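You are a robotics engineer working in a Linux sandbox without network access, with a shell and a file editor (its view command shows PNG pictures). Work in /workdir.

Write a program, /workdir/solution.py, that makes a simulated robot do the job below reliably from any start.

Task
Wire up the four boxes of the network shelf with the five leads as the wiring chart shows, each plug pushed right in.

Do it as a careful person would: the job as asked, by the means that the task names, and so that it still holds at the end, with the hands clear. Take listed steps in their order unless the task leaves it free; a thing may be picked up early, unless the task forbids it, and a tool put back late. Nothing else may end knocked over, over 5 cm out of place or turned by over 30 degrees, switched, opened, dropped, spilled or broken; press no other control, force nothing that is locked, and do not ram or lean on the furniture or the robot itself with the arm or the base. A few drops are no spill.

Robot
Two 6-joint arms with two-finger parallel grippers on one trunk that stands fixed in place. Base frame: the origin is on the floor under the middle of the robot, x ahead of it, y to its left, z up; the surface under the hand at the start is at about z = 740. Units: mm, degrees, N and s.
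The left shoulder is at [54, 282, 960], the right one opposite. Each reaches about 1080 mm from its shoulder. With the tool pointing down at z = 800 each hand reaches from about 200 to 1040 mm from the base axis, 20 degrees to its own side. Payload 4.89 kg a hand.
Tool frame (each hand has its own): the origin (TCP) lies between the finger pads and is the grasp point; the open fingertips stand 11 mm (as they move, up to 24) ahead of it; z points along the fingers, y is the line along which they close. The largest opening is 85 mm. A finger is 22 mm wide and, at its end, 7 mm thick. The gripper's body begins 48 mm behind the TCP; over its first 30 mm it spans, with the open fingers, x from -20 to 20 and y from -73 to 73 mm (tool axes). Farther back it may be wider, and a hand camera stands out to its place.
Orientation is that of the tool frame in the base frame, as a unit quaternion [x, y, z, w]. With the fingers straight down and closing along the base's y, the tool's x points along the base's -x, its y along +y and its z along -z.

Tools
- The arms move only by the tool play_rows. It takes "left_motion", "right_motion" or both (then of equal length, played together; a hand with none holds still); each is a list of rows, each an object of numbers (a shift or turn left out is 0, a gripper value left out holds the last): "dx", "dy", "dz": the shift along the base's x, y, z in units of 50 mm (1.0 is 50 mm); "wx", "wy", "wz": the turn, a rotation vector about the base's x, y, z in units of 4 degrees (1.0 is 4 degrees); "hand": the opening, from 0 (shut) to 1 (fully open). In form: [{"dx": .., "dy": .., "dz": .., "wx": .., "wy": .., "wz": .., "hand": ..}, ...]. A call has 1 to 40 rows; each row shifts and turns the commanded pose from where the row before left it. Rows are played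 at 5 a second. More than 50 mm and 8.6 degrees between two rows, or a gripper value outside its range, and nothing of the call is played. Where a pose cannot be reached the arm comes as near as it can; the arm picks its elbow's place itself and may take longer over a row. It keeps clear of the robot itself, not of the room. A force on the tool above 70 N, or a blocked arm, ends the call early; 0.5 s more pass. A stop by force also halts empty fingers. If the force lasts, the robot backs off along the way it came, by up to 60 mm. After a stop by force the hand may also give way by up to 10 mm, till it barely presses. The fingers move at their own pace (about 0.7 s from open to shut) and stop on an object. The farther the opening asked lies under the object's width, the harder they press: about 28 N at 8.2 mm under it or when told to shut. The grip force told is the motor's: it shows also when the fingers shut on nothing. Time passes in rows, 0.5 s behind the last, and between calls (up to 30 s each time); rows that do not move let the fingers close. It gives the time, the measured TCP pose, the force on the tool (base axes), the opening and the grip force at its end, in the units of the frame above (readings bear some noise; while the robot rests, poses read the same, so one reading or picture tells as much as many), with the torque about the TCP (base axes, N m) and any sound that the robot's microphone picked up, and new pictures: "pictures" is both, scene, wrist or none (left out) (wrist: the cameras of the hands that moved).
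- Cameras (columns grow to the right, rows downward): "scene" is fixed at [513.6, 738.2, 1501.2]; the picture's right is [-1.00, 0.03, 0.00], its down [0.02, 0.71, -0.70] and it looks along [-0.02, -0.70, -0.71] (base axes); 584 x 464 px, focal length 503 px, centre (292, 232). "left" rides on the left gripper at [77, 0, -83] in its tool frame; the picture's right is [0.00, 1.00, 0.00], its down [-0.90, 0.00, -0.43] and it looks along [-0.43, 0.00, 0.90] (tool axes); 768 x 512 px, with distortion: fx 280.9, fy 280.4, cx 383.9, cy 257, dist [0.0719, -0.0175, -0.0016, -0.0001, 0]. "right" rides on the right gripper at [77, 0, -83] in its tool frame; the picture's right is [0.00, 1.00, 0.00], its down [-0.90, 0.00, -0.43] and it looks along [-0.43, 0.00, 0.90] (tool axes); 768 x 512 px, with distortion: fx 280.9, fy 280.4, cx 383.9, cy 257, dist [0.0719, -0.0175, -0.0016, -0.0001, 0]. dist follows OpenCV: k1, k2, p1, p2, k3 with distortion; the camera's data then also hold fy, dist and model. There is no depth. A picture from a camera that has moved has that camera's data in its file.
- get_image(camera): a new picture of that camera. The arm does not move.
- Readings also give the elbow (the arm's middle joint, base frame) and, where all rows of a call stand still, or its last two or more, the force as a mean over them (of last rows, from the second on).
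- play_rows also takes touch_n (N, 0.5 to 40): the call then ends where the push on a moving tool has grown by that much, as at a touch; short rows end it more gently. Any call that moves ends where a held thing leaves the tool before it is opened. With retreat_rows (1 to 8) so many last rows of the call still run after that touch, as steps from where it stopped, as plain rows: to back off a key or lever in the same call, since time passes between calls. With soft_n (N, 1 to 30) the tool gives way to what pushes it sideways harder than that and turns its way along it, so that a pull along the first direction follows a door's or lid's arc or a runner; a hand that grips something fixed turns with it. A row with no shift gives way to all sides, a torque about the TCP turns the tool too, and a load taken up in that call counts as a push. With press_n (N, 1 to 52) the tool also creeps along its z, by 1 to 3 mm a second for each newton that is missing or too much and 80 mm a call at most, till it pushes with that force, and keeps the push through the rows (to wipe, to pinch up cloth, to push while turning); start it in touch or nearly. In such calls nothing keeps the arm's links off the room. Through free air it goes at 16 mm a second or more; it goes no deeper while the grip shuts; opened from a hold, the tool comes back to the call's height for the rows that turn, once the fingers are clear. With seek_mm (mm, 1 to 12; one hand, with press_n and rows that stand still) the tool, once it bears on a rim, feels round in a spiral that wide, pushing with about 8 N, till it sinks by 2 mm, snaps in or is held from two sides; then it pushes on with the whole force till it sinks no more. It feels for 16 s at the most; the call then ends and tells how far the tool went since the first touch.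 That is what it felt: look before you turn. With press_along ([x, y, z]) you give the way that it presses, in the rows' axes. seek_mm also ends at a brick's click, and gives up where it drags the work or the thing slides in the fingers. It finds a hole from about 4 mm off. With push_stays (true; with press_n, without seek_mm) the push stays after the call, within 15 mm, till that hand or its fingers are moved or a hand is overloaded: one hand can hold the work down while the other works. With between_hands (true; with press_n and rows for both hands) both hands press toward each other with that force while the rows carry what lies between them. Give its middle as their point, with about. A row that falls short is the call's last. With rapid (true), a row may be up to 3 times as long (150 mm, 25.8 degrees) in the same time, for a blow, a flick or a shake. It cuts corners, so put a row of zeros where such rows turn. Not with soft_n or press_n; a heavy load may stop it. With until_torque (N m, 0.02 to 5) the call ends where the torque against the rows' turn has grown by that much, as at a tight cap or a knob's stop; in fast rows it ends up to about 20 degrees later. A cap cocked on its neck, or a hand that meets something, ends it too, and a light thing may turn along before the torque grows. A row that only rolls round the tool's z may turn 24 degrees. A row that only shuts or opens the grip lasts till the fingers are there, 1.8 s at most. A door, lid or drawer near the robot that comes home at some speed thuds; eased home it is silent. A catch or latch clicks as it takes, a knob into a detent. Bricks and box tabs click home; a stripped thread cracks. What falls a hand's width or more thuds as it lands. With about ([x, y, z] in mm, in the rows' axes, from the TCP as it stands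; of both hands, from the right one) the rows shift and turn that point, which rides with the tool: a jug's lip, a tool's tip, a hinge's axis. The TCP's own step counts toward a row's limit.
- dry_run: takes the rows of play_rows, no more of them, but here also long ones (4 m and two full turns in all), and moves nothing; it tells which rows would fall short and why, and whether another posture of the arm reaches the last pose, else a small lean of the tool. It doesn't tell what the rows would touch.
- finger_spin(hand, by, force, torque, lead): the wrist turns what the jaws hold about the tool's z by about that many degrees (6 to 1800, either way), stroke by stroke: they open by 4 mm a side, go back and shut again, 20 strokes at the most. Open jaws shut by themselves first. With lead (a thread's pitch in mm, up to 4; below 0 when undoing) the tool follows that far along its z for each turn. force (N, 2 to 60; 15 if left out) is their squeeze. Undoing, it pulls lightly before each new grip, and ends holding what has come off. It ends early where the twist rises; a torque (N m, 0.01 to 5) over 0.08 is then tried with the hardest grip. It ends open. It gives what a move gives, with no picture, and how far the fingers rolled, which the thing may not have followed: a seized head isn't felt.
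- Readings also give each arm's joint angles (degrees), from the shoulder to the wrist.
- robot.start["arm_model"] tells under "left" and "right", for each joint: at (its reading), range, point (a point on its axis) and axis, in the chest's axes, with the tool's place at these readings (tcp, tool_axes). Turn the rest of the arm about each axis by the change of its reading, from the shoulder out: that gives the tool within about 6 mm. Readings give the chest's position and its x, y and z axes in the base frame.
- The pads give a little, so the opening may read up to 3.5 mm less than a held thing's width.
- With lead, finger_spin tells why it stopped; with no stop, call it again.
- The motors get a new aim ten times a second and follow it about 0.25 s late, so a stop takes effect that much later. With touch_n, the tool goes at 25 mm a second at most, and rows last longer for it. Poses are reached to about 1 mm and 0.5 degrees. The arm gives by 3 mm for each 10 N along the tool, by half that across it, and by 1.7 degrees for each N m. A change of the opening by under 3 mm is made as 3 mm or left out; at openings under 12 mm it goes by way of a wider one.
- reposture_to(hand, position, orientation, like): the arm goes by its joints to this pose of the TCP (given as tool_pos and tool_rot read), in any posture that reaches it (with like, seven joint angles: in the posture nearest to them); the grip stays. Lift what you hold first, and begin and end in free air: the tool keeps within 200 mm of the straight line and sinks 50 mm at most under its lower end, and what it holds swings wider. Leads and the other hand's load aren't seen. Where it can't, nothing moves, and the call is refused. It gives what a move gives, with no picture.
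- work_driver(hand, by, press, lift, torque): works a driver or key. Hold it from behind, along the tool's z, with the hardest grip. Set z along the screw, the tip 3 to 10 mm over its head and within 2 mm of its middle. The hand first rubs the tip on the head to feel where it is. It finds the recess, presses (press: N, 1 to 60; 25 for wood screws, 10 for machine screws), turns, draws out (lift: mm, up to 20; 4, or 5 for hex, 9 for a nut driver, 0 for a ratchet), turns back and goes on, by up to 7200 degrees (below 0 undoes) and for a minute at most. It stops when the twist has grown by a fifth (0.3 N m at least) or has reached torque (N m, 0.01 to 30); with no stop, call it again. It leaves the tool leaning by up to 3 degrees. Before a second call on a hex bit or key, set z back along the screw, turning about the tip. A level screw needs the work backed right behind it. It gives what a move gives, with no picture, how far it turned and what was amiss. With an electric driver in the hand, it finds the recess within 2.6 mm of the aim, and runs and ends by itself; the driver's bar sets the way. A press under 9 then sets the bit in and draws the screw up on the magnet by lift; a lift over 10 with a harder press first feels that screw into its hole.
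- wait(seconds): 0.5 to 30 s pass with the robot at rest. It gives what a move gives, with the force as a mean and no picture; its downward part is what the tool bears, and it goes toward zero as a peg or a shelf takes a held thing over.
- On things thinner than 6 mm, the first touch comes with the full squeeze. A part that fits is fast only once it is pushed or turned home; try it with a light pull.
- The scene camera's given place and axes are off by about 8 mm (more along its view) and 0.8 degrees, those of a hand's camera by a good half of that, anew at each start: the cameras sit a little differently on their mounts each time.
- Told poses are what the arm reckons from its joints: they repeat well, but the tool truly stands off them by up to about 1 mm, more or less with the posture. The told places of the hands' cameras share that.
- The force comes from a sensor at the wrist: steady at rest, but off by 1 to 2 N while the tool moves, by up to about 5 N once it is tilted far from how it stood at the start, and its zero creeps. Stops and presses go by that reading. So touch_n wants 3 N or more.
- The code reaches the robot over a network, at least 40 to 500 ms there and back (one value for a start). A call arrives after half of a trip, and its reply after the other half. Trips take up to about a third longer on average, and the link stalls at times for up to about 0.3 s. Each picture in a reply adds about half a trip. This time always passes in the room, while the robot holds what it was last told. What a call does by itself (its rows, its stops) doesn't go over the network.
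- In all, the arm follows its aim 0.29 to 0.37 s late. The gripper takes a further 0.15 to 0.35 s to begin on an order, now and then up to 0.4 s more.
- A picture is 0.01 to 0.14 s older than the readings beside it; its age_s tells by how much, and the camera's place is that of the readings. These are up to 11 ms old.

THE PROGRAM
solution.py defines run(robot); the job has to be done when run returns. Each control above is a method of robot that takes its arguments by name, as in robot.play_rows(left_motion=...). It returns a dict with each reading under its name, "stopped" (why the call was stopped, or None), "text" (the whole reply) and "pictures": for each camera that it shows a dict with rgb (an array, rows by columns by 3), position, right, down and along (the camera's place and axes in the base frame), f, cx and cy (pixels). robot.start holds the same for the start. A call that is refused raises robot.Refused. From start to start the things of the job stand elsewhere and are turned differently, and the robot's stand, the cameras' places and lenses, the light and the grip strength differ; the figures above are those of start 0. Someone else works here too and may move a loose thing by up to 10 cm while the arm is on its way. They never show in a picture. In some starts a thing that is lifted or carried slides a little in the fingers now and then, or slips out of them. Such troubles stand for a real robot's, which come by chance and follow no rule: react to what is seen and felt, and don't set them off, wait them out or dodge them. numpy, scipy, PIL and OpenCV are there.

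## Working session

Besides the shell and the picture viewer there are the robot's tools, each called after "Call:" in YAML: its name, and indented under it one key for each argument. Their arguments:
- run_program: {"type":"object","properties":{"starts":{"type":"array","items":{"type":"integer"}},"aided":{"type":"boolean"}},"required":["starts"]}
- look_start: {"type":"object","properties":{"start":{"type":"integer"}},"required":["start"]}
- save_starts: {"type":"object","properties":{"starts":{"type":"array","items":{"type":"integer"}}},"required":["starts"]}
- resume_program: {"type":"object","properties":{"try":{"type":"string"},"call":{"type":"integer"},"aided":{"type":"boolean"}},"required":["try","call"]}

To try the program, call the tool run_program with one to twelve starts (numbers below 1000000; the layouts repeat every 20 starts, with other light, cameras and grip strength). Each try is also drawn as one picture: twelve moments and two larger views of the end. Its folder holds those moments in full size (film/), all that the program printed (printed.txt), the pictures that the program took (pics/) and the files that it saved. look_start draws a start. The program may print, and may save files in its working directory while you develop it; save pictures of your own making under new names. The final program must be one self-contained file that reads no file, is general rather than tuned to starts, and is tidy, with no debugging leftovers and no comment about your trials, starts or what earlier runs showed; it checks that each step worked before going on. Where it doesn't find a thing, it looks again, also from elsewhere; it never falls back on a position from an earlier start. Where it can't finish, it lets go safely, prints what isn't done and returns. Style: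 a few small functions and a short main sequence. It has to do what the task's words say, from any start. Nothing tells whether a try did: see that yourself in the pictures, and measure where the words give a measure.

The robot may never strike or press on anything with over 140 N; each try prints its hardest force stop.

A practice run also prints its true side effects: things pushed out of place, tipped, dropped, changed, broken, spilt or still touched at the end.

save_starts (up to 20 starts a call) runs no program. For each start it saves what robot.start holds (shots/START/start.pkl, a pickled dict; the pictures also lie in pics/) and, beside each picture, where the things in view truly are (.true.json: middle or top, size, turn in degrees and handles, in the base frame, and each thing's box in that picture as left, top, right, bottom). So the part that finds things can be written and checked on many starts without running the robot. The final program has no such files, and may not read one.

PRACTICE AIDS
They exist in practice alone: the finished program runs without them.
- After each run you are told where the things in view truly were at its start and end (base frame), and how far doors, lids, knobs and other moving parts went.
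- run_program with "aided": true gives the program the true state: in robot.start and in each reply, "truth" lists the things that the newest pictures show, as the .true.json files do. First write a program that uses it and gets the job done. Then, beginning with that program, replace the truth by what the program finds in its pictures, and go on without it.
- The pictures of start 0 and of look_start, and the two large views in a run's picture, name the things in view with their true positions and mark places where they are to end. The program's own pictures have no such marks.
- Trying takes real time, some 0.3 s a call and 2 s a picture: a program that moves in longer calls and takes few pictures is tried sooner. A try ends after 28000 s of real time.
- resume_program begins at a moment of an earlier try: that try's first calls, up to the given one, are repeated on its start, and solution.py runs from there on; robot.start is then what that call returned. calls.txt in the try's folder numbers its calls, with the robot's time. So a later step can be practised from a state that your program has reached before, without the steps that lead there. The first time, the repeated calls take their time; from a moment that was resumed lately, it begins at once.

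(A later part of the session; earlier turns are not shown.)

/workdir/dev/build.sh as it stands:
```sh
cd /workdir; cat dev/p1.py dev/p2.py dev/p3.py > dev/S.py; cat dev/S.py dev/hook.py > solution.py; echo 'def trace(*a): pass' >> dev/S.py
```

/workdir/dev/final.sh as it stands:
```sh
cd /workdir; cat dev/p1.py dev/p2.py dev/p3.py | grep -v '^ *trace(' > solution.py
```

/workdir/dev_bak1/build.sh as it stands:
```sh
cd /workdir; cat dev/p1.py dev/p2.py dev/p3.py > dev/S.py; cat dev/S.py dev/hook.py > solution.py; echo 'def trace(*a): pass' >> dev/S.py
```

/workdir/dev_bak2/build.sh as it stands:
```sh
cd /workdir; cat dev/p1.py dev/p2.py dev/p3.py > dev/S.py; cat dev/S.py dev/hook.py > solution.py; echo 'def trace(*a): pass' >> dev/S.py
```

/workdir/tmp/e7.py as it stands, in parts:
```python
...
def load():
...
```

Call:
run_program:
  starts: [30,31,32,33,34,35,36,37,38,39]

```text
start 30: the program ran to its end; ended at 528 s after 288 calls; force stops 0; side effects: none; picture: runs/018_start30/film.png
truly, at the start (base frame, mm): blue network lead middle [599.0, 221.0, 750.0]; blue network plug middle [704.0, 259.0, 754.0], turned -89.0 degrees; blue network plug middle [705.0, 187.0, 754.0], turned -89.0 degrees; yellow network lead middle [596.0, 361.0, 750.0]; yellow network plug middle [701.0, 399.0, 754.0], turned -89.0 degrees; yellow network plug middle [703.0, 327.0, 754.0], turned -89.0 degrees; green audio lead middle [602.0, 81.0, 750.0]; green audio plug middle [707.0, 119.0, 753.0], turned -89.0 degrees; green audio plug middle [709.0, 47.0, 753.0], turned -89.0 degrees; red video lead middle [607.0, -198.0, 750.0]; red video plug middle [710.0, -161.0, 753.0], turned -89.0 degrees; red video plug middle [711.0, -233.0, 753.0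], turned -89.0 degrees; white usb lead middle [604.0, -59.0, 750.0]; white usb plug middle [707.0, -21.0, 752.0], turned -89.0 degrees; white usb plug middle [709.0, -93.0, 752.0], turned -89.0 degrees; black project board middle [698.0, 83.0, 751.0], turned -89.0 degrees
truly, at the end (base frame, mm): blue network lead middle [654.0, 257.0, 765.0]; blue network plug middle [757.0, 199.0, 784.0], turned -89.0 degrees; yellow network lead middle [658.0, 185.0, 768.0]; yellow network plug middle [755.0, 267.0, 784.0], turned -88.0 degrees; yellow network plug middle [759.0, 108.0, 784.0], turned -89.0 degrees; green audio lead middle [679.0, -26.0, 777.0]; green audio plug middle [765.0, -125.0, 784.0], turned -89.0 degrees; green audio plug middle [761.0, 73.0, 784.0], turned -88.0 degrees; red video lead middle [677.0, -82.0, 772.0]; red video plug middle [759.0, 37.0, 784.0], turned -88.0 degrees; white usb lead middle [666.0, -79.0, 766.0]; white usb plug middle [760.0, 2.0, 784.0], turned -89.0 degrees; white usb plug middle [764.0, -160.0, 784.0], turned -89.0 degrees
All ten plugs are home.

start 31: the program ran to its end; ended at 557 s after 292 calls; force stops 0; side effects: none; picture: runs/018_start31/film.png
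truly, at the start (base frame, mm): blue network lead middle [554.0, 220.0, 750.0]; blue network plug middle [659.0, 256.0, 754.0], turned -90.0 degrees; blue network plug middle [659.0, 184.0, 754.0], turned -90.0 degrees; yellow network lead middle [554.0, 360.0, 750.0]; yellow network plug middle [659.0, 396.0, 754.0], turned -90.0 degrees; yellow network plug middle [659.0, 324.0, 754.0], turned -90.0 degrees; green audio lead middle [554.0, 79.0, 750.0]; green audio plug middle [660.0, 116.0, 753.0], turned -90.0 degrees; green audio plug middle [660.0, 44.0, 753.0], turned -90.0 degrees; red video lead middle [554.0, -200.0, 750.0]; red video plug middle [657.0, -164.0, 753.0], turned -90.0 degrees; red video plug middle [657.0, -236.0, 753.0], turned -90.0 degrees; white usb lead middle [554.0, -61.0, 750.0]; white usb plug middle [657.0, -24.0, 752.0], turned -90.0 degrees; white usb plug middle [657.0, -96.0, 752.0], turned -90.0 degrees; black project board middle [650.0, 80.0, 751.0], turned -90.0 degrees
truly, at the end (base frame, mm): blue network lead middle [612.0, 256.0, 766.0]; blue network plug middle [714.0, 195.0, 784.0], turned -90.0 degrees; yellow network lead middle [614.0, 184.0, 768.0]; yellow network plug middle [714.0, 263.0, 784.0], turned -90.0 degrees; yellow network plug middle [714.0, 104.0, 784.0], turned -90.0 degrees; green audio lead middle [631.0, -28.0, 777.0]; green audio plug middle [713.0, -129.0, 784.0], turned -91.0 degrees; green audio plug middle [714.0, 69.0, 784.0], turned -90.0 degrees; red video lead middle [636.0, -82.0, 775.0]; red video plug middle [711.0, -199.0, 784.0], turned -91.0 degrees; red video plug middle [711.0, 34.0, 784.0], turned -90.0 degrees; white usb lead middle [615.0, -80.0, 765.0]; white usb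 plug middle [711.0, -2.0, 784.0], turned -90.0 degrees; white usb plug middle [711.0, -164.0, 784.0], turned -90.0 degrees
All ten plugs are home.

start 32: the program ran to its end; ended at 505 s after 287 calls; force stops 0; side effects: none; picture: runs/018_start32/film.png
truly, at the start (base frame, mm): blue network lead middle [454.0, 70.0, 750.0]; blue network plug middle [559.0, 106.0, 754.0], turned -90.0 degrees; blue network plug middle [559.0, 34.0, 754.0], turned -90.0 degrees; yellow network lead middle [454.0, 210.0, 750.0]; yellow network plug middle [559.0, 246.0, 754.0], turned -90.0 degrees; yellow network plug middle [559.0, 174.0, 754.0], turned -90.0 degrees; green audio lead middle [454.0, -70.0, 750.0]; green audio plug middle [560.0, -34.0, 753.0], turned -90.0 degrees; green audio plug middle [560.0, -106.0, 753.0], turned -90.0 degrees; red video lead middle [454.0, -350.0, 750.0]; red video plug middle [558.0, -314.0, 753.0], turned -90.0 degrees; red video plug middle [558.0, -386.0, 753.0], turned -90.0 degrees; white usb lead middle [454.0, -210.0, 750.0]; white usb plug middle [558.0, -174.0, 752.0], turned -90.0 degrees; white usb plug middle [558.0, -246.0, 752.0], turned -90.0 degrees; network shelf middle [675.0, -70.0, 798.0], turned -90.0 degrees
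truly, at the end (base frame, mm): blue network lead middle [510.0, 105.0, 766.0]; blue network plug middle [611.0, 173.0, 784.0], turned -90.0 degrees; blue network plug middle [612.0, 45.0, 784.0], turned -90.0 degrees; yellow network lead middle [512.0, 34.0, 768.0]; yellow network plug middle [611.0, 113.0, 784.0], turned -90.0 degrees; yellow network plug middle [612.0, -46.0, 784.0], turned -90.0 degrees; green audio lead middle [530.0, -179.0, 777.0]; green audio plug middle [614.0, -279.0, 784.0], turned -90.0 degrees; green audio plug middle [613.0, -82.0, 784.0], turned -89.0 degrees; red video lead middle [526.0, -235.0, 772.0]; red video plug middle [610.0, -117.0, 784.0], turned -89.0 degrees; red video plug middle [612.0, -350.0, 784.0], turned -90.0 degrees; white usb lead middle [515.0, -231.0, 766.0]; white usb plug middle [611.0, -153.0, 784.0], turned -90.0 degrees; white usb plug middle [612.0, -315.0, 784.0], turned -90.0 degrees; teal t-shirt middle [757.0, 524.0, 784.0], its own corners (two of the hem, then the upper outer ends) [[749.0, 617.0, 743.0], [776.0, 513.0, 742.0], [629.0, 604.0, 752.0], [817.0, 592.0, 741.0]], the middle of its top edge [726.0, 413.0, 744.0], 12% lying open
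All ten plugs are home.

start 33: the program ran to its end; ended at 591 s after 287 calls; force stops 0; side effects: none; picture: runs/018_start33/film.png
truly, at the start (base frame, mm): blue network lead middle [493.0, 167.0, 750.0]; blue network plug middle [598.0, 205.0, 754.0], turned -89.0 degrees; blue network plug middle [600.0, 133.0, 754.0], turned -89.0 degrees; yellow network lead middle [491.0, 307.0, 750.0]; yellow network plug middle [596.0, 345.0, 754.0], turned -89.0 degrees; yellow network plug middle [597.0, 273.0, 754.0], turned -89.0 degrees; green audio lead middle [496.0, 26.0, 750.0]; green audio plug middle [601.0, 65.0, 753.0], turned -89.0 degrees; green audio plug middle [603.0, -7.0, 753.0], turned -89.0 degrees; red video lead middle [501.0, -253.0, 750.0]; red video plug middle [604.0, -215.0, 753.0], turned -89.0 degrees; red video plug middle [605.0, -287.0, 753.0], turned -89.0 degrees; white usb lead middle [498.0, -114.0, 750.0]; white usb plug middle [601.0, -75.0, 752.0], turned -89.0 degrees; white usb plug middle [603.0, -147.0, 752.0], turned -89.0 degrees; wiring chart middle [928.0, -56.0, 873.0], turned -90.0 degrees
truly, at the end (base frame, mm): blue network lead middle [548.0, 203.0, 766.0]; blue network plug middle [648.0, 273.0, 784.0], turned -89.0 degrees; blue network plug middle [651.0, 145.0, 784.0], turned -89.0 degrees; yellow network lead middle [551.0, 132.0, 768.0]; yellow network plug middle [649.0, 213.0, 784.0], turned -89.0 degrees; yellow network plug middle [653.0, 54.0, 784.0], turned -89.0 degrees; green audio lead middle [561.0, -82.0, 769.0]; green audio plug middle [654.0, 19.0, 784.0], turned -88.0 degrees; green audio plug middle [658.0, -179.0, 784.0], turned -89.0 degrees; red video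 lead middle [574.0, -138.0, 778.0]; red video plug middle [657.0, -250.0, 784.0], turned -89.0 degrees; red video plug middle [652.0, -17.0, 784.0], turned -89.0 degrees; white usb lead middle [559.0, -126.0, 766.0]; white usb plug middle [653.0, -53.0, 784.0], turned -89.0 degrees; white usb plug middle [656.0, -214.0, 784.0], turned -89.0 degrees
All ten plugs are home.

start 34: the program ran to its end; ended at 595 s after 287 calls; force stops 0; side effects: none; picture: runs/018_start34/film.png
truly, at the start (base frame, mm): blue network lead middle [404.0, 170.0, 750.0]; blue network plug middle [509.0, 206.0, 754.0], turned -90.0 degrees; blue network plug middle [509.0, 134.0, 754.0], turned -90.0 degrees; yellow network lead middle [404.0, 310.0, 750.0]; yellow network plug middle [509.0, 346.0, 754.0], turned -90.0 degrees; yellow network plug middle [509.0, 274.0, 754.0], turned -90.0 degrees; green audio lead middle [404.0, 29.0, 750.0]; green audio plug middle [510.0, 66.0, 753.0], turned -90.0 degrees; green audio plug middle [510.0, -6.0, 753.0], turned -90.0 degrees; red video lead middle [404.0, -250.0, 750.0]; red video plug middle [507.0, -214.0, 753.0], turned -90.0 degrees; red video plug middle [507.0, -286.0, 753.0], turned -90.0 degrees; white usb lead middle [404.0, -111.0, 750.0]; white usb plug middle [507.0, -74.0, 752.0], turned -90.0 degrees; white usb plug middle [507.0, -146.0, 752.0], turned -90.0 degrees; teal t-shirt middle [708.0, 623.0, 784.0], its own corners (two of the hem, then the upper outer ends) [[700.0, 717.0, 743.0], [727.0, 613.0, 742.0], [579.0, 704.0, 752.0], [767.0, 692.0, 741.0]], the middle of its top edge [676.0, 513.0, 744.0], 12% lying open
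truly, at the end (base frame, mm): blue network lead middle [459.0, 204.0, 766.0]; blue network plug middle [561.0, 272.0, 784.0], turned -90.0 degrees; blue network plug middle [561.0, 144.0, 784.0], turned -90.0 degrees; yellow network lead middle [462.0, 133.0, 768.0]; yellow network plug middle [561.0, 212.0, 784.0], turned -90.0 degrees; yellow network plug middle [562.0, 53.0, 784.0], turned -90.0 degrees; green audio lead middle [480.0, -78.0, 777.0]; green audio plug middle [564.0, -179.0, 784.0], turned -90.0 degrees; green audio plug middle [562.0, 18.0, 784.0], turned -89.0 degrees; red video lead middle [487.0, -133.0, 775.0]; red video plug middle [562.0, -250.0, 784.0], turned -90.0 degrees; red video plug middle [560.0, -17.0, 784.0], turned -89.0 degrees; white usb lead middle [465.0, -131.0, 765.0]; white usb plug middle [560.0, -52.0, 784.0], turned -90.0 degrees; white usb plug middle [561.0, -214.0, 784.0], turned -90.0 degrees; teal t-shirt middle [708.0, 623.0, 784.0], its own corners (two of the hem, then the upper outer ends) [[700.0, 717.0, 743.0], [727.0, 613.0, 742.0], [579.0, 704.0, 752.0], [767.0, 692.0, 741.0]], the middle of its top edge [676.0, 513.0, 744.0], 12% lying open
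All ten plugs are home.

start 35: the program ran to its end; ended at 530 s after 290 calls; force stops 0; side effects: none; picture: runs/018_start35/film.png
truly, at the start (base frame, mm): blue network lead middle [454.0, 70.0, 750.0]; blue network plug middle [559.0, 106.0, 754.0], turned -90.0 degrees; blue network plug middle [559.0, 34.0, 754.0], turned -90.0 degrees; yellow network lead middle [454.0, 210.0, 750.0]; yellow network plug middle [559.0, 246.0, 754.0], turned -90.0 degrees; yellow network plug middle [559.0, 174.0, 754.0], turned -90.0 degrees; green audio lead middle [454.0, -71.0, 750.0]; green audio plug middle [560.0, -34.0, 753.0], turned -90.0 degrees; green audio plug middle [560.0, -106.0, 753.0], turned -90.0 degrees; red video lead middle [454.0, -350.0, 750.0]; red video plug middle [557.0, -314.0, 753.0], turned -90.0 degrees; red video plug middle [557.0, -386.0, 753.0], turned -90.0 degrees; white usb lead middle [454.0, -211.0, 750.0]; white usb plug middle [557.0, -174.0, 752.0], turned -90.0 degrees; white usb plug middle [557.0, -246.0, 752.0], turned -90.0 degrees; network shelf middle [675.0, -70.0, 798.0], turned -90.0 degrees
truly, at the end (base frame, mm): blue network lead middle [509.0, 104.0, 765.0]; blue network plug middle [611.0, 172.0, 784.0], turned -90.0 degrees; blue network plug middle [612.0, 44.0, 784.0], turned -90.0 degrees; yellow network lead middle [512.0, 33.0, 768.0]; yellow network plug middle [611.0, 112.0, 784.0], turned -89.0 degrees; yellow network plug middle [612.0, -47.0, 784.0], turned -90.0 degrees; green audio lead middle [530.0, -179.0, 777.0]; green audio plug middle [614.0, -279.0, 784.0], turned -90.0 degrees; green audio plug middle [613.0, -82.0, 784.0], turned -89.0 degrees;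 red video lead middle [526.0, -234.0, 772.0]; red video plug middle [611.0, -116.0, 784.0], turned -89.0 degrees; red video plug middle [612.0, -350.0, 784.0], turned -90.0 degrees; white usb lead middle [515.0, -231.0, 766.0]; white usb plug middle [611.0, -152.0, 784.0], turned -90.0 degrees; white usb plug middle [612.0, -314.0, 784.0], turned -90.0 degrees; teal t-shirt middle [758.0, 523.0, 784.0], its own corners (two of the hem, then the upper outer ends) [[750.0, 617.0, 743.0], [777.0, 513.0, 742.0], [629.0, 604.0, 752.0], [817.0, 592.0, 741.0]], the middle of its top edge [726.0, 413.0, 744.0], 12% lying open
All ten plugs are home.

start 36: the program ran to its end; ended at 561 s after 287 calls; force stops 0; side effects: none; picture: runs/018_start36/film.png
truly, at the start (base frame, mm): blue network lead middle [504.0, 120.0, 750.0]; blue network plug middle [609.0, 156.0, 754.0], turned -90.0 degrees; blue network plug middle [609.0, 84.0, 754.0], turned -90.0 degrees; yellow network lead middle [504.0, 260.0, 750.0]; yellow network plug middle [609.0, 296.0, 754.0], turned -90.0 degrees; yellow network plug middle [609.0, 224.0, 754.0], turned -90.0 degrees; green audio lead middle [504.0, -20.0, 750.0]; green audio plug middle [610.0, 16.0, 753.0], turned -90.0 degrees; green audio plug middle [610.0, -56.0, 753.0], turned -90.0 degrees; red video lead middle [504.0, -300.0, 750.0]; red video plug middle [608.0, -264.0, 753.0], turned -90.0 degrees; red video plug middle [608.0, -336.0, 753.0], turned -90.0 degrees; white usb lead middle [504.0, -160.0, 750.0]; white usb plug middle [608.0, -124.0, 752.0], turned -90.0 degrees; white usb plug middle [608.0, -196.0, 752.0], turned -90.0 degrees; network shelf middle [725.0, -20.0, 798.0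], turned -90.0 degrees
truly, at the end (base frame, mm): blue network lead middle [559.0, 155.0, 766.0]; blue network plug middle [660.0, 223.0, 784.0], turned -90.0 degrees; blue network plug middle [661.0, 95.0, 784.0], turned -90.0 degrees; yellow network lead middle [561.0, 84.0, 768.0]; yellow network plug middle [661.0, 163.0, 784.0], turned -90.0 degrees; yellow network plug middle [661.0, 4.0, 784.0], turned -90.0 degrees; green audio lead middle [579.0, -128.0, 777.0]; green audio plug middle [662.0, -229.0, 784.0], turned -90.0 degrees; green audio plug middle [662.0, -31.0, 784.0], turned -89.0 degrees; red video lead middle [574.0, -183.0, 772.0]; red video plug middle [659.0, -66.0, 784.0], turned -90.0 degrees; white usb lead middle [563.0, -180.0, 766.0]; white usb plug middle [659.0, -102.0, 784.0], turned -90.0 degrees
All ten plugs are home.

start 37: the program ran to its end; ended at 689 s after 369 calls; force stops 0; side effects: none; picture: runs/018_start37/film.png
truly, at the start (base frame, mm): blue network lead middle [512.0, 16.0, 750.0]; blue network plug middle [618.0, 52.0, 754.0], turned -90.0 degrees; blue network plug middle [618.0, -20.0, 754.0], turned -90.0 degrees; yellow network lead middle [512.0, 156.0, 750.0]; yellow network plug middle [617.0, 192.0, 754.0], turned -90.0 degrees; yellow network plug middle [618.0, 120.0, 754.0], turned -90.0 degrees; green audio lead middle [513.0, -125.0, 750.0]; green audio plug middle [619.0, -88.0, 753.0], turned -90.0 degrees; green audio plug middle [619.0, -160.0, 753.0], turned -90.0 degrees; red video lead middle [513.0, -404.0, 750.0]; red video plug middle [617.0, -368.0, 753.0], turned -90.0 degrees; red video plug middle [617.0, -440.0, 753.0], turned -90.0 degrees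; white usb lead middle [513.0, -265.0, 750.0]; white usb plug middle [617.0, -228.0, 752.0], turned -90.0 degrees; white usb plug middle [617.0, -300.0, 752.0], turned -90.0 degrees; network shelf middle [734.0, -123.0, 798.0], turned -90.0 degrees
truly, at the end (base frame, mm): blue network lead middle [568.0, 49.0, 765.0]; blue network plug middle [669.0, 119.0, 784.0], turned -90.0 degrees; blue network plug middle [669.0, -8.0, 784.0], turned -90.0 degrees; yellow network lead middle [570.0, -20.0, 768.0]; yellow network plug middle [669.0, 59.0, 784.0], turned -90.0 degrees; yellow network plug middle [670.0, -100.0, 784.0], turned -90.0 degrees; green audio lead middle [587.0, -232.0, 777.0]; green audio plug middle [671.0, -332.0, 784.0], turned -90.0 degrees; green audio plug middle [670.0, -135.0, 784.0], turned -89.0 degrees; red video lead middle [583.0, -287.0, 772.0]; red video plug middle [668.0, -169.0, 784.0], turned -89.0 degrees; red video plug middle [669.0, -403.0, 784.0], turned -90.0 degrees; white usb lead middle [572.0, -284.0, 766.0]; white usb plug middle [668.0, -205.0, 784.0], turned -90.0 degrees; white usb plug middle [669.0, -367.0, 784.0], turned -90.0 degrees
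All ten plugs are home.

start 38: the program ran to its end; ended at 640 s after 318 calls; force stops 0; side effects: none; picture: runs/018_start38/film.png
truly, at the start (base frame, mm): blue network lead middle [504.0, 220.0, 750.0]; blue network plug middle [609.0, 256.0, 754.0], turned -90.0 degrees; blue network plug middle [609.0, 184.0, 754.0], turned -90.0 degrees; yellow network lead middle [504.0, 360.0, 750.0]; yellow network plug middle [609.0, 396.0, 754.0], turned -90.0 degrees; yellow network plug middle [609.0, 324.0, 754.0], turned -90.0 degrees; green audio lead middle [504.0, 80.0, 750.0]; green audio plug middle [610.0, 116.0, 753.0], turned -90.0 degrees; green audio plug middle [610.0, 44.0, 753.0], turned -90.0 degrees; red video lead middle [504.0, -200.0, 750.0]; red video plug middle [608.0, -164.0, 753.0], turned -90.0 degrees; red video plug middle [608.0, -236.0, 753.0], turned -90.0 degrees; white usb lead middle [504.0, -60.0, 750.0]; white usb plug middle [607.0, -24.0, 752.0], turned -90.0 degrees; white usb plug middle [608.0, -96.0, 752.0], turned -90.0 degrees; network shelf middle [725.0, 80.0, 798.0], turned -90.0 degrees
truly, at the end (base frame, mm): blue network lead middle [559.0, 255.0, 766.0]; blue network plug middle [661.0, 195.0, 784.0], turned -90.0 degrees; yellow network lead middle [562.0, 183.0, 768.0]; yellow network plug middle [661.0, 262.0, 784.0], turned -90.0 degrees; yellow network plug middle [662.0, 104.0, 784.0], turned -90.0 degrees; green audio lead middle [580.0, -29.0, 777.0]; green audio plug middle [664.0, -129.0, 784.0], turned -90.0 degrees; green audio plug middle [663.0, 69.0, 784.0], turned -89.0 degrees; red video lead middle [575.0, -85.0, 771.0]; red video plug middle [660.0,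 33.0, 784.0], turned -87.0 degrees; red video plug middle [662.0, -200.0, 784.0], turned -91.0 degrees; white usb lead middle [565.0, -81.0, 766.0]; white usb plug middle [661.0, -2.0, 784.0], turned -90.0 degrees; white usb plug middle [662.0, -164.0, 784.0], turned -90.0 degrees
All ten plugs are home.

start 39: the program ran to its end; ended at 620 s after 287 calls; force stops 0; side effects: none; picture: runs/018_start39/film.png
truly, at the start (base frame, mm): blue network lead middle [504.0, 70.0, 750.0]; blue network plug middle [609.0, 106.0, 754.0], turned -90.0 degrees; blue network plug middle [609.0, 34.0, 754.0], turned -90.0 degrees; yellow network lead middle [504.0, 210.0, 750.0]; yellow network plug middle [609.0, 246.0, 754.0], turned -90.0 degrees; yellow network plug middle [609.0, 174.0, 754.0], turned -90.0 degrees; green audio lead middle [504.0, -70.0, 750.0]; green audio plug middle [610.0, -34.0, 753.0], turned -90.0 degrees; green audio plug middle [610.0, -106.0, 753.0], turned -90.0 degrees; red video lead middle [504.0, -350.0, 750.0]; red video plug middle [608.0, -314.0, 753.0], turned -90.0 degrees; red video plug middle [608.0, -386.0, 753.0], turned -90.0 degrees; white usb lead middle [504.0, -210.0, 750.0]; white usb plug middle [608.0, -174.0, 752.0], turned -90.0 degrees; white usb plug middle [608.0, -246.0, 752.0], turned -90.0 degrees; network shelf middle [725.0, -70.0, 798.0], turned -90.0 degrees
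truly, at the end (base frame, mm): blue network lead middle [559.0, 106.0, 766.0]; blue network plug middle [660.0, 173.0, 784.0], turned -90.0 degrees; blue network plug middle [660.0, 45.0, 784.0], turned -90.0 degrees; yellow network lead middle [561.0, 34.0, 768.0]; yellow network plug middle [660.0, 113.0, 784.0], turned -90.0 degrees; yellow network plug middle [660.0, -46.0, 784.0], turned -90.0 degrees; green audio lead middle [578.0, -177.0, 777.0]; green audio plug middle [661.0, -279.0, 784.0], turned -91.0 degrees; green audio plug middle [661.0, -81.0, 784.0], turned -90.0 degrees; red video lead middle [573.0, -234.0, 772.0]; red video plug middle [658.0, -116.0, 784.0], turned -89.0 degrees; red video plug middle [659.0, -350.0, 784.0], turned -91.0 degrees; white usb lead middle [562.0, -230.0, 766.0]; white usb plug middle [658.0, -152.0, 784.0], turned -90.0 degrees; white usb plug middle [659.0, -314.0, 784.0], turned -90.0 degrees
All ten plugs are home.
```

```bash
cd /workdir && cat > tmp/last.py <<'E'
import sys,glob,cv2,numpy as np
# last inspection (top views) of each run, enlarged round the plugs
rows=[]
for run in sys.argv[1:]:
    f=sorted(glob.glob(f'runs/{run}/pics/*t.png'),key=lambda p:int(p.split('/')[-1].split('_')[0]))
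    import json
    tops=[p for p in f[-14:] if (lambda j: abs(j['position'][2]-969)<14)(json.load(open(p[:-4]+'.json')))][-3:]
    ims=[]
    for p in tops:
        im=cv2.imread(p)[::-1,::-1][300:420,214:554]
        im=cv2.resize(im,None,fx=1.5,fy=1.5,interpolation=cv2.INTER_CUBIC)
        im=np.clip(255*(im/255.)**0.75,0,255).astype(np.uint8).copy()
        cv2.putText(im,run[4:]+' '+p.split('/')[-1][:-4],(3,172),0,.45,(0,255,255)); ims.append(im)
    rows.append(np.hstack(ims+[np.zeros_like(ims[0])]*(3-len(ims))))
cv2.imwrite('tmp/a.png',np.vstack(rows))
E
python tmp/last.py 018_start30 018_start31 018_start36 018_start37 018_start38; for s in 37 38; do grep -v "play_rows$\|get_image$" runs/018_start$s/calls.txt | head -5; ls runs/018_start$s/pics/*.png | wc -l; done; ls runs/018_start30/pics/*.png | wc -l
```

```text
86
75
67
```

View /workdir/tmp/a.png

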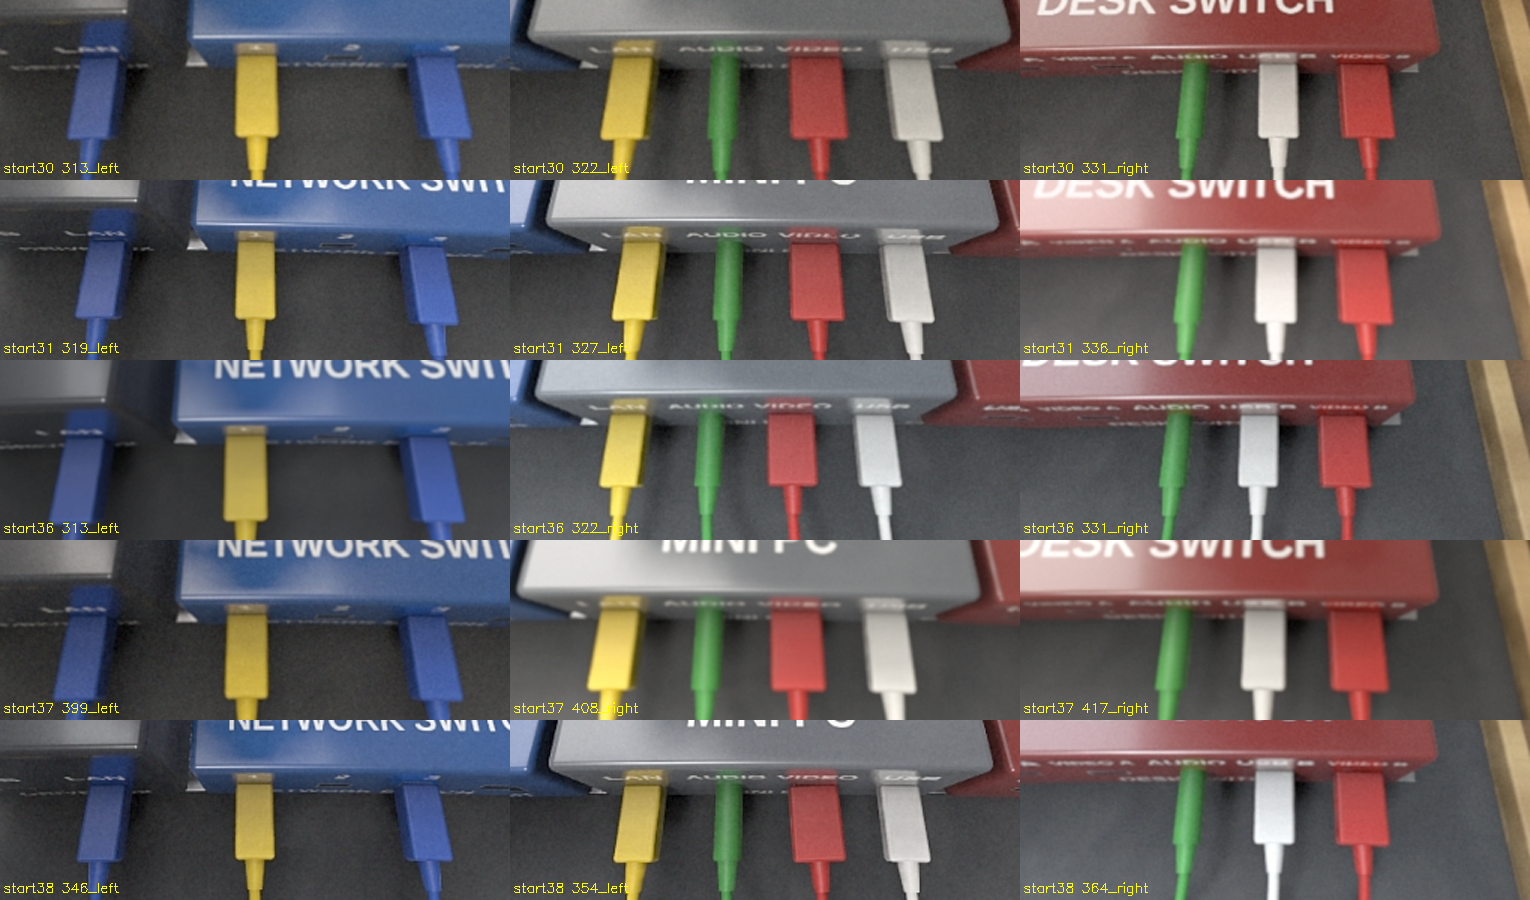

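```bash
cd /workdir && python - <<'E'
import glob,json
for s in (37,38,31,35):
    f=sorted(glob.glob(f'runs/018_start{s}/pics/*t.json'),key=lambda p:int(p.split('/')[-1].split('_')[0]))[2:]
    print(s,' '.join('%s%s:%d'%(p.split('/')[-1].split('_')[0],p.split('_')[-1][0],json.load(open(p))['position'][2]-784) for p in f))
E
```

```text
37 003l:285 006l:249 008l:210 012l:96 015l:89 017l:99 019l:88 022l:99 024l:103 028l:250 033r:95 036r:87 039r:99 041r:87 044r:98 046r:103 051r:97 056r:105 065r:90 076r:252 080r:96 085r:106 093r:90 102r:250 106r:96 111r:105 119r:93 129r:251 132r:96 137r:105 146r:92 156r:251 159r:95 164r:105 172r:92 181r:251 184r:96 188r:105 197r:91 205r:251 209r:97 213r:105 221r:90 225r:89 232r:91 237r:64 245r:88 255r:252 259r:97 262r:177 264r:176 267r:104 275r:90 283r:251 288l:96 292l:103 300l:89 309l:250 312l:93 317l:103 324l:88 333l:249 336l:94 340l:104 348l:88 358l:95 360l:95 363l:185 368r:95 370r:97 373r:186 376r:96 378r:96 381r:187 394l:94 396l:95 399l:185 403r:96 405r:96 408r:186 412r:96 414r:96 417r:186
38 004l:286 006l:250 009l:211 013l:95 015l:84 018l:93 020l:83 023l:93 025l:98 029l:249 033l:95 038l:104 047l:89 058l:250 064r:95 066r:87 069r:99 071r:88 074r:98 076r:103 081r:96 086r:105 095r:90 101r:96 110r:252 114r:97 119r:104 127r:92 136r:251 140r:97 144r:105 153r:91 162r:251 165r:96 170r:106 178r:92 187r:251 190r:96 194r:105 203r:91 211r:252 216l:95 220l:103 228l:88 237l:250 240l:95 244l:103 252l:88 256l:99 261l:101 265l:98 269l:88 273l:100 278l:99 282l:99 292l:250 295l:95 299l:104 307l:89 315l:250 318l:94 323l:104 330l:88 341l:94 343l:95 346l:185 349l:94 351l:96 354l:184 359r:96 361r:96 364r:186
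31 004l:286 006l:250 009l:211 013l:96 015l:86 018l:95 020l:85 022l:95 025l:100 029l:249 035r:95 037r:83 040r:93 042r:83 045r:92 047r:98 052r:95 057r:104 066r:90 077r:251 082l:94 088l:103 096l:88 106l:249 111r:96 116r:104 124r:91 133r:251 137r:95 141r:104 150r:90 159r:251 162r:95 167r:105 175r:92 183r:251 187r:96 191r:105 200r:92 208r:251 213l:94 217l:104 225l:89 234l:250 237l:95 241l:104 249l:88 258l:250 261l:94 265l:103 273l:89 277l:84 288l:249 291l:95 295l:104 303l:87 313l:94 315l:94 319l:184 322l:94 324l:93 327l:184 331r:96 333r:96 336r:186
35 003l:286 006l:249 008l:211 012l:94 015l:77 017l:86 019l:78 022l:87 024l:91 028l:249 033r:96 036r:85 038r:94 040r:83 043r:94 045r:99 050r:95 055r:105 064r:89 069r:91 080r:251 084r:95 089r:105 097r:90 107r:251 111r:96 116r:105 124r:92 134r:251 138r:95 142r:104 151r:91 160r:251 163r:96 168r:105 176r:91 185r:251 188r:96 193r:105 201r:91 209r:251 214l:95 218l:102 226l:86 236l:248 239l:95 243l:102 251l:88 260l:248 263l:94 267l:102 275l:85 285l:248 288l:94 292l:102 300l:86 309l:94 311l:94 315l:183 319r:96 321r:95 324r:186 327r:95 329r:97 332r:185
```

```bash
cd /workdir && cat > tmp/sheet.py <<'E'
import sys,glob,cv2,numpy as np
cols=int(sys.argv[1]); ims=[]
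for a in sys.argv[2:]:
    run,ns=a.split(':')
    for n in ns.split(','):
        full=n.endswith('f'); n=n.rstrip('f')
        p=glob.glob(f'runs/{run}/pics/{int(n):03d}_*t.png')[0]
        im=cv2.imread(p)[::-1,::-1]
        im=cv2.resize(im,(384,256),interpolation=cv2.INTER_AREA) if full else cv2.resize(im[150:321,256:512],(384,256),interpolation=cv2.INTER_CUBIC)
        im=np.clip(255*(im/255.)**0.7,0,255).astype(np.uint8).copy()
        cv2.putText(im,run[4:]+' '+n,(3,14),0,.45,(0,255,255)); ims.append(im)
ims+=[np.zeros_like(ims[0])]*(-len(ims)%cols)
cv2.imwrite('tmp/a.png',np.vstack([np.hstack(ims[i:i+cols]) for i in range(0,len(ims),cols)]))
E
python tmp/sheet.py 4 018_start37:221,225,232,237,245,255f,363f,373f 018_start38:95,101,252,256,261,269,273,282
```

```text
(no output)
```

View /workdir/tmp/a.png

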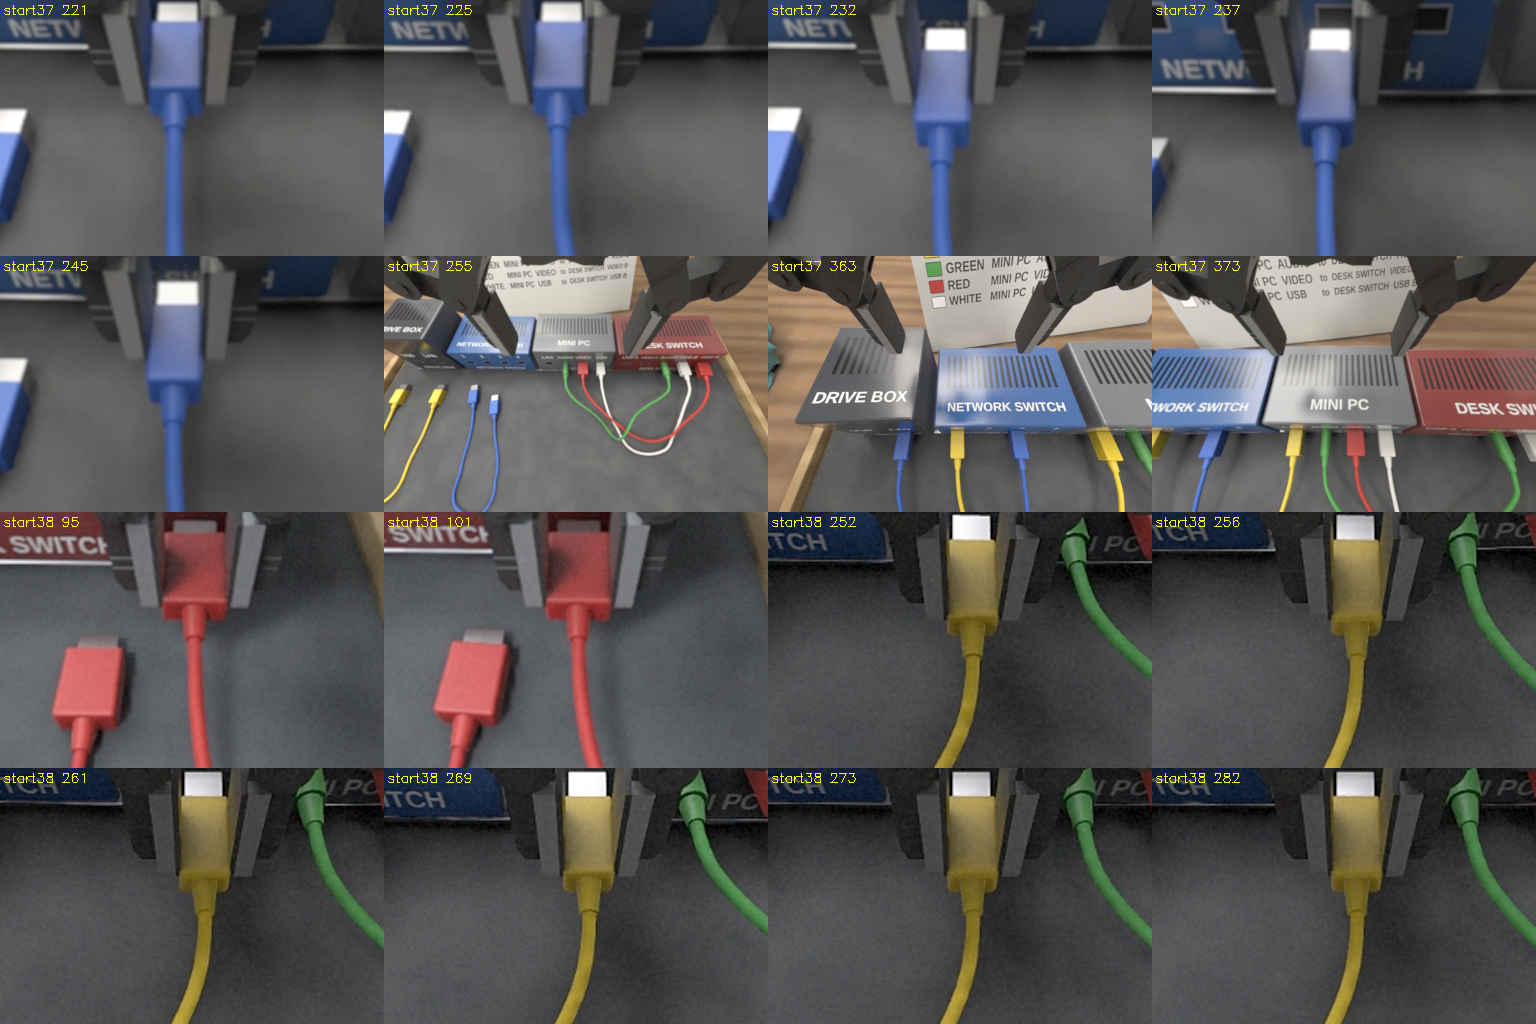

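```bash
cd /workdir && sh dev/build.sh; python -c "import solution"; rm -f log.txt
```

```text
(no output)
```

Call:
run_program:
  starts: [37,38]
  aided: true

```text
start 37: the program ran to its end; ended at 623 s after 320 calls; force stops 0; side effects: none; picture: runs/019_start37/film.png
truly, at the start (base frame, mm): blue network lead middle [512.0, 16.0, 750.0]; blue network plug middle [618.0, 52.0, 754.0], turned -90.0 degrees; blue network plug middle [618.0, -20.0, 754.0], turned -90.0 degrees; yellow network lead middle [512.0, 156.0, 750.0]; yellow network plug middle [617.0, 192.0, 754.0], turned -90.0 degrees; yellow network plug middle [618.0, 120.0, 754.0], turned -90.0 degrees; green audio lead middle [513.0, -125.0, 750.0]; green audio plug middle [619.0, -88.0, 753.0], turned -90.0 degrees; green audio plug middle [619.0, -160.0, 753.0], turned -90.0 degrees; red video lead middle [513.0, -404.0, 750.0]; red video plug middle [617.0, -368.0, 753.0], turned -90.0 degrees; red video plug middle [617.0, -440.0, 753.0], turned -90.0 degrees; white usb lead middle [513.0, -265.0, 750.0]; white usb plug middle [617.0, -228.0, 752.0], turned -90.0 degrees; white usb plug middle [617.0, -300.0, 752.0], turned -90.0 degrees; network shelf middle [734.0, -123.0, 798.0], turned -90.0 degrees
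truly, at the end (base frame, mm): blue network lead middle [568.0, 51.0, 766.0]; blue network plug middle [669.0, 119.0, 784.0], turned -90.0 degrees; blue network plug middle [670.0, -9.0, 784.0], turned -89.0 degrees; yellow network lead middle [571.0, -21.0, 768.0]; yellow network plug middle [670.0, 59.0, 784.0], turned -89.0 degrees; yellow network plug middle [671.0, -100.0, 784.0], turned -90.0 degrees; green audio lead middle [591.0, -234.0, 778.0]; green audio plug middle [673.0, -332.0, 784.0], turned -90.0 degrees; green audio plug middle [672.0, -135.0, 784.0], turned -89.0 degrees; red video lead middle [595.0, -286.0, 775.0]; red video plug middle [671.0, -403.0, 784.0], turned -90.0 degrees; red video plug middle [669.0, -170.0, 784.0], turned -89.0 degrees; white usb lead middle [574.0, -284.0, 765.0]; white usb plug middle [670.0, -206.0, 784.0], turned -89.0 degrees; white usb plug middle [671.0, -367.0, 784.0], turned -90.0 degrees
All ten plugs are home.

start 38: the program ran to its end; ended at 634 s after 317 calls; force stops 0; side effects: none; picture: runs/019_start38/film.png
truly, at the start (base frame, mm): blue network lead middle [504.0, 220.0, 750.0]; blue network plug middle [609.0, 256.0, 754.0], turned -90.0 degrees; blue network plug middle [609.0, 184.0, 754.0], turned -90.0 degrees; yellow network lead middle [504.0, 360.0, 750.0]; yellow network plug middle [609.0, 396.0, 754.0], turned -90.0 degrees; yellow network plug middle [609.0, 324.0, 754.0], turned -90.0 degrees; green audio lead middle [504.0, 80.0, 750.0]; green audio plug middle [610.0, 116.0, 753.0], turned -90.0 degrees; green audio plug middle [610.0, 44.0, 753.0], turned -90.0 degrees; red video lead middle [504.0, -200.0, 750.0]; red video plug middle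 [608.0, -164.0, 753.0], turned -90.0 degrees; red video plug middle [608.0, -236.0, 753.0], turned -90.0 degrees; white usb lead middle [504.0, -60.0, 750.0]; white usb plug middle [607.0, -24.0, 752.0], turned -90.0 degrees; white usb plug middle [608.0, -96.0, 752.0], turned -90.0 degrees; network shelf middle [725.0, 80.0, 798.0], turned -90.0 degrees
truly, at the end (base frame, mm): blue network lead middle [559.0, 255.0, 766.0]; blue network plug middle [661.0, 195.0, 784.0], turned -90.0 degrees; yellow network lead middle [562.0, 183.0, 768.0]; yellow network plug middle [661.0, 263.0, 784.0], turned -90.0 degrees; yellow network plug middle [662.0, 104.0, 784.0], turned -90.0 degrees; green audio lead middle [580.0, -29.0, 777.0]; green audio plug middle [663.0, -129.0, 784.0], turned -90.0 degrees; green audio plug middle [662.0, 69.0, 784.0], turned -89.0 degrees; red video lead middle [575.0, -84.0, 772.0]; red video plug middle [660.0, 34.0, 784.0], turned -89.0 degrees; red video plug middle [661.0, -200.0, 784.0], turned -90.0 degrees; white usb lead middle [564.0, -80.0, 766.0]; white usb plug middle [660.0, -2.0, 784.0], turned -90.0 degrees; white usb plug middle [661.0, -164.0, 784.0], turned -90.0 degrees
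All ten plugs are home.
```

```bash
cd /workdir && sh dev/final.sh; python dev/short.py 019 | cut -c1-420; grep -A28 "JOB right blue" runs/019_start37/log.txt | head -30 | cut -c1-120; grep -A36 "JOB left yellow 24" runs/019_start38/log.txt | grep -v track | cut -c1-120; grep calibrate runs/019*/log.txt | cut -c1-170
```

```text
== 019_start37
c150 p38 r green 39: at(-62,38,-30 y-3 p0 r0 0.91) grip10.9 notrack [-1 0.8 7.5] a-13 [-6 1.1 -19] FAILED 10.9 None PUT(-80,16 r0)
c178 p43 r green 18: at(-77,17,-28 y6 p2 r45 0.88) flat 0.83 grip10.9 notrack [-1.3 1.1 10.5] a-14 [0.2 0.2 1.5] a-3 b! ok
== 019_start38
c105 p30 r red -244: at(-63,-243,-30 y-5 p0 r0 0.95) grip19.9 [-2.2 0.5 -8] a-8 b-7 [-2.2 0.5 -8] a-8 b-8 [-2 0.5 -8] a-10 [0 0 0] a-6 b-6 [-2.4 0.5 -7.5] a-10 [-2.6 0.4 -7] a-10 [-2.2 0.4 -7] a-7 b-6 [-2.6 0.5 -7.5] a-6 b! ok
[206 406s p49] JOB right blue 106 NETWORK SWITCH 3
[209 412s p50]   track [0.26, -0.1, 0.0, 0.06] 7
[213 419s p51]   close [-64.4 104.4 -29.9   0.3   0.    0. ] 0.91;
[216 425s p51]   grip 15.1 None [-0.5 -0.3 -0.4]
[220 432s p52]   track [0.17, 0.12, 0.0, 0.05] 4
[220 432s p52]   held [-0.2  0.   0. ]
[222 437s p52]   push 12 [-3.8 -0.9 -0.2 -0.3 -0.  -0.2] [-0.5 -0.7  0.1] 14.8 
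[223 439s p52]   push 20 [ 0.8 -0.8  0.2 -0.1  0.9 -0.2] [-1.1 -1.2  0.4] 14.8 SNAP
[223 439s p52]   ok 14.8 stopped in row 8 (right hand): the force on the tool changed by as much as was asked; the comma
[228 446s p53] survey blue [-64. 178.   1.   0.] 0.93; yellow [-64. 318.   2.   0.] 0.90; yellow [-64. 246.   4.   0.] 0
[229 450s p53] JOB left yellow 246 MINI PC LAN
[232 456s p54]   track [2.25, 0.27, 0.0, 0.24] 6
[236 464s p55]   close [-64.3 244.  -29.9   0.4   0.    0. ] 0.85;
[239 470s p55]   grip 14.8 None [ 0.2  0.3 -0.4]
[243 486s p56]   track [-0.06, -0.24, -0.0, 0.13] 5
[243 486s p56]   held [-0.6  0.1  1. ]
[245 490s p56]   push 12 [-4.3  0.4 -0.4 -0.2  0.2  0.2] [ 0.4  1.3 -0.5] 14.8 
[246 493s p56]   push 20 [ 0.5  0.2 -0.2  0.1  0.9  0.2] [-1.1  1.6  0.1] 14.8 SNAP
[246 493s p56]   ok 14.8 stopped in row 8 (left hand): the force on the tool changed by as much as was asked; the comman
[251 500s p57] survey blue [-64. 178.  -0.   0.] 0.93; yellow [-61. 301.  64.   0.] 0.90;
[251 500s p57] JOB left blue 178 DRIVE BOX LAN
[254 505s p58]   track [-0.31, -0.04, -0.0, -0.07] 5
[258 513s p59]   close [-63.6 177.2 -29.9  -1.5   0.    0. ] 0.91;
[261 519s p59]   grip 15.1 None [-0.2 -0.9 -0.5]
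[265 528s p60]   track [0.5, -0.34, 0.0, 0.04] 4
[265 528s p60]   held [0.6 0.1 1. ]
[267 533s p60]   push 12 [-3.6  0.5 -0.6  0.1  0.3 -0. ] [-2.7  1.  -1.3] 15.1 
[268 535s p60]   push 20 [ 1.5  0.5 -0.3  0.1  0.7  0.5] [-1.1  1.4  0. ] 15.1 SNAP
[268 535s p60]   ok 15.1 stopped in row 8 (left hand): the force on the tool changed by as much as was asked; the comman
[226 449s p53] JOB left yellow 246 MINI PC LAN
[233 463s p55]   close [-63.7 244.7 -29.9   0.5   0.    0. ] 0.87;
[236 470s p55]   grip 15.1 None [-0.1  0.1  0.3]
[240 485s p56]   held [-0.4  0.1 -1. ]
[242 491s p56]   push 12 [-3.3  0.9 -0.7 -0.1  0.4 -0.1] [-1.9  0.3 -0.6] 15.1 
[243 493s p56]   push 20 [ 0.9  1.  -0.4 -0.   0.8  0.3] [-1.  -0.4  0. ] 15.1 SNAP
[243 493s p56]   ok 15.1 stopped in row 7 (left hand): the force on the tool changed by as much as was asked; the comman
[248 500s p57] survey blue [-65. 178.  -0.   0.] 0.94; yellow [-62. 302.  64.   0.] 0.90;
[248 500s p57] JOB left blue 178 DRIVE BOX LAN
[255 513s p59]   close [-64.1 176.9 -29.9  -1.7   0.    0. ] 0.92;
[258 520s p59]   grip 15.1 None [-0.4 -0.7  0. ]
[262 530s p60]   held [0.2 0.2 2. ]
[264 535s p60]   push 12 [-3.3  0.3 -0.9  0.2  0.4 -0.2] [-0.8 -0.4 -1.2] 14.7 
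[265 538s p60]   push 20 [ 1.2  0.5 -0.5  0.1  1.1 -0. ] [-1.6 -0.5  0.9] 14.7 SNAP
[265 538s p60]   ok 14.7 stopped in row 7 (left hand): the force on the tool changed by as much as was asked; the comman
[270 545s p61] survey yellow [-66. 298.  58.   0.] 0.89;
[270 545s p61] JOB left yellow 298 NETWORK SWITCH 1
[277 560s p63]   close [-65.  299.3 -29.9  58.6   0.    0. ] 0.92;
[280 566s p63]   grip 14.7 None [0.5 0.4 0. ]
[284 577s p64]   held [-0.4  0.4  4. ]
[286 583s p64]   push 12 [-2.7  0.7 -1.  -0.1  0.5  0.1] [-0.7  0.3 -0.3] 14.7 
[287 585s p64]   push 20 [ 1.6  0.4 -0.8  0.2  0.4 -0.1] [-18.6   3.9   1.2] 14.7 SNAP
[288 586s p64]   ok 14.7 None
[299 602s p67]   gaps [-0.4, -0.5, -0.5] 
[307 613s p70]   gaps [-0.4, -0.1, -0.3, -0.5] 
[316 630s p73]   gaps [0.0, 0.0, 0.0] 
runs/019_start37/log.txt:[20 28s p11] calibrate left [ 680.2 -124.3  783.8    0.1] [ 0.  -0.6 10.1  0.  -0.  -0.1] [10, 6, 8, 7, 13, 7]
runs/019_start37/log.txt:[37 58s p18] calibrate right [ 680.6 -122.3  784.6    0.2] [-5.3  0.3  4.3 -0.2 -0.3  0.4] [7, 6, 6, 4, 7, 6]
runs/019_start38/log.txt:[20 33s p11] calibrate left [670.9  79.5 784.   -0. ] [ 4.3  1.1 -2.1 -0.3  0.3 -0. ] [10, 13, 8, 8, 13, 7]
runs/019_start38/log.txt:[59 108s p22] calibrate right [672.8  80.6 784.9  -0.1] [ 0.5 -3.6 -5.7 -0.3  0.   0.2] [10, 7, 7, 5, 8, 7]
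```

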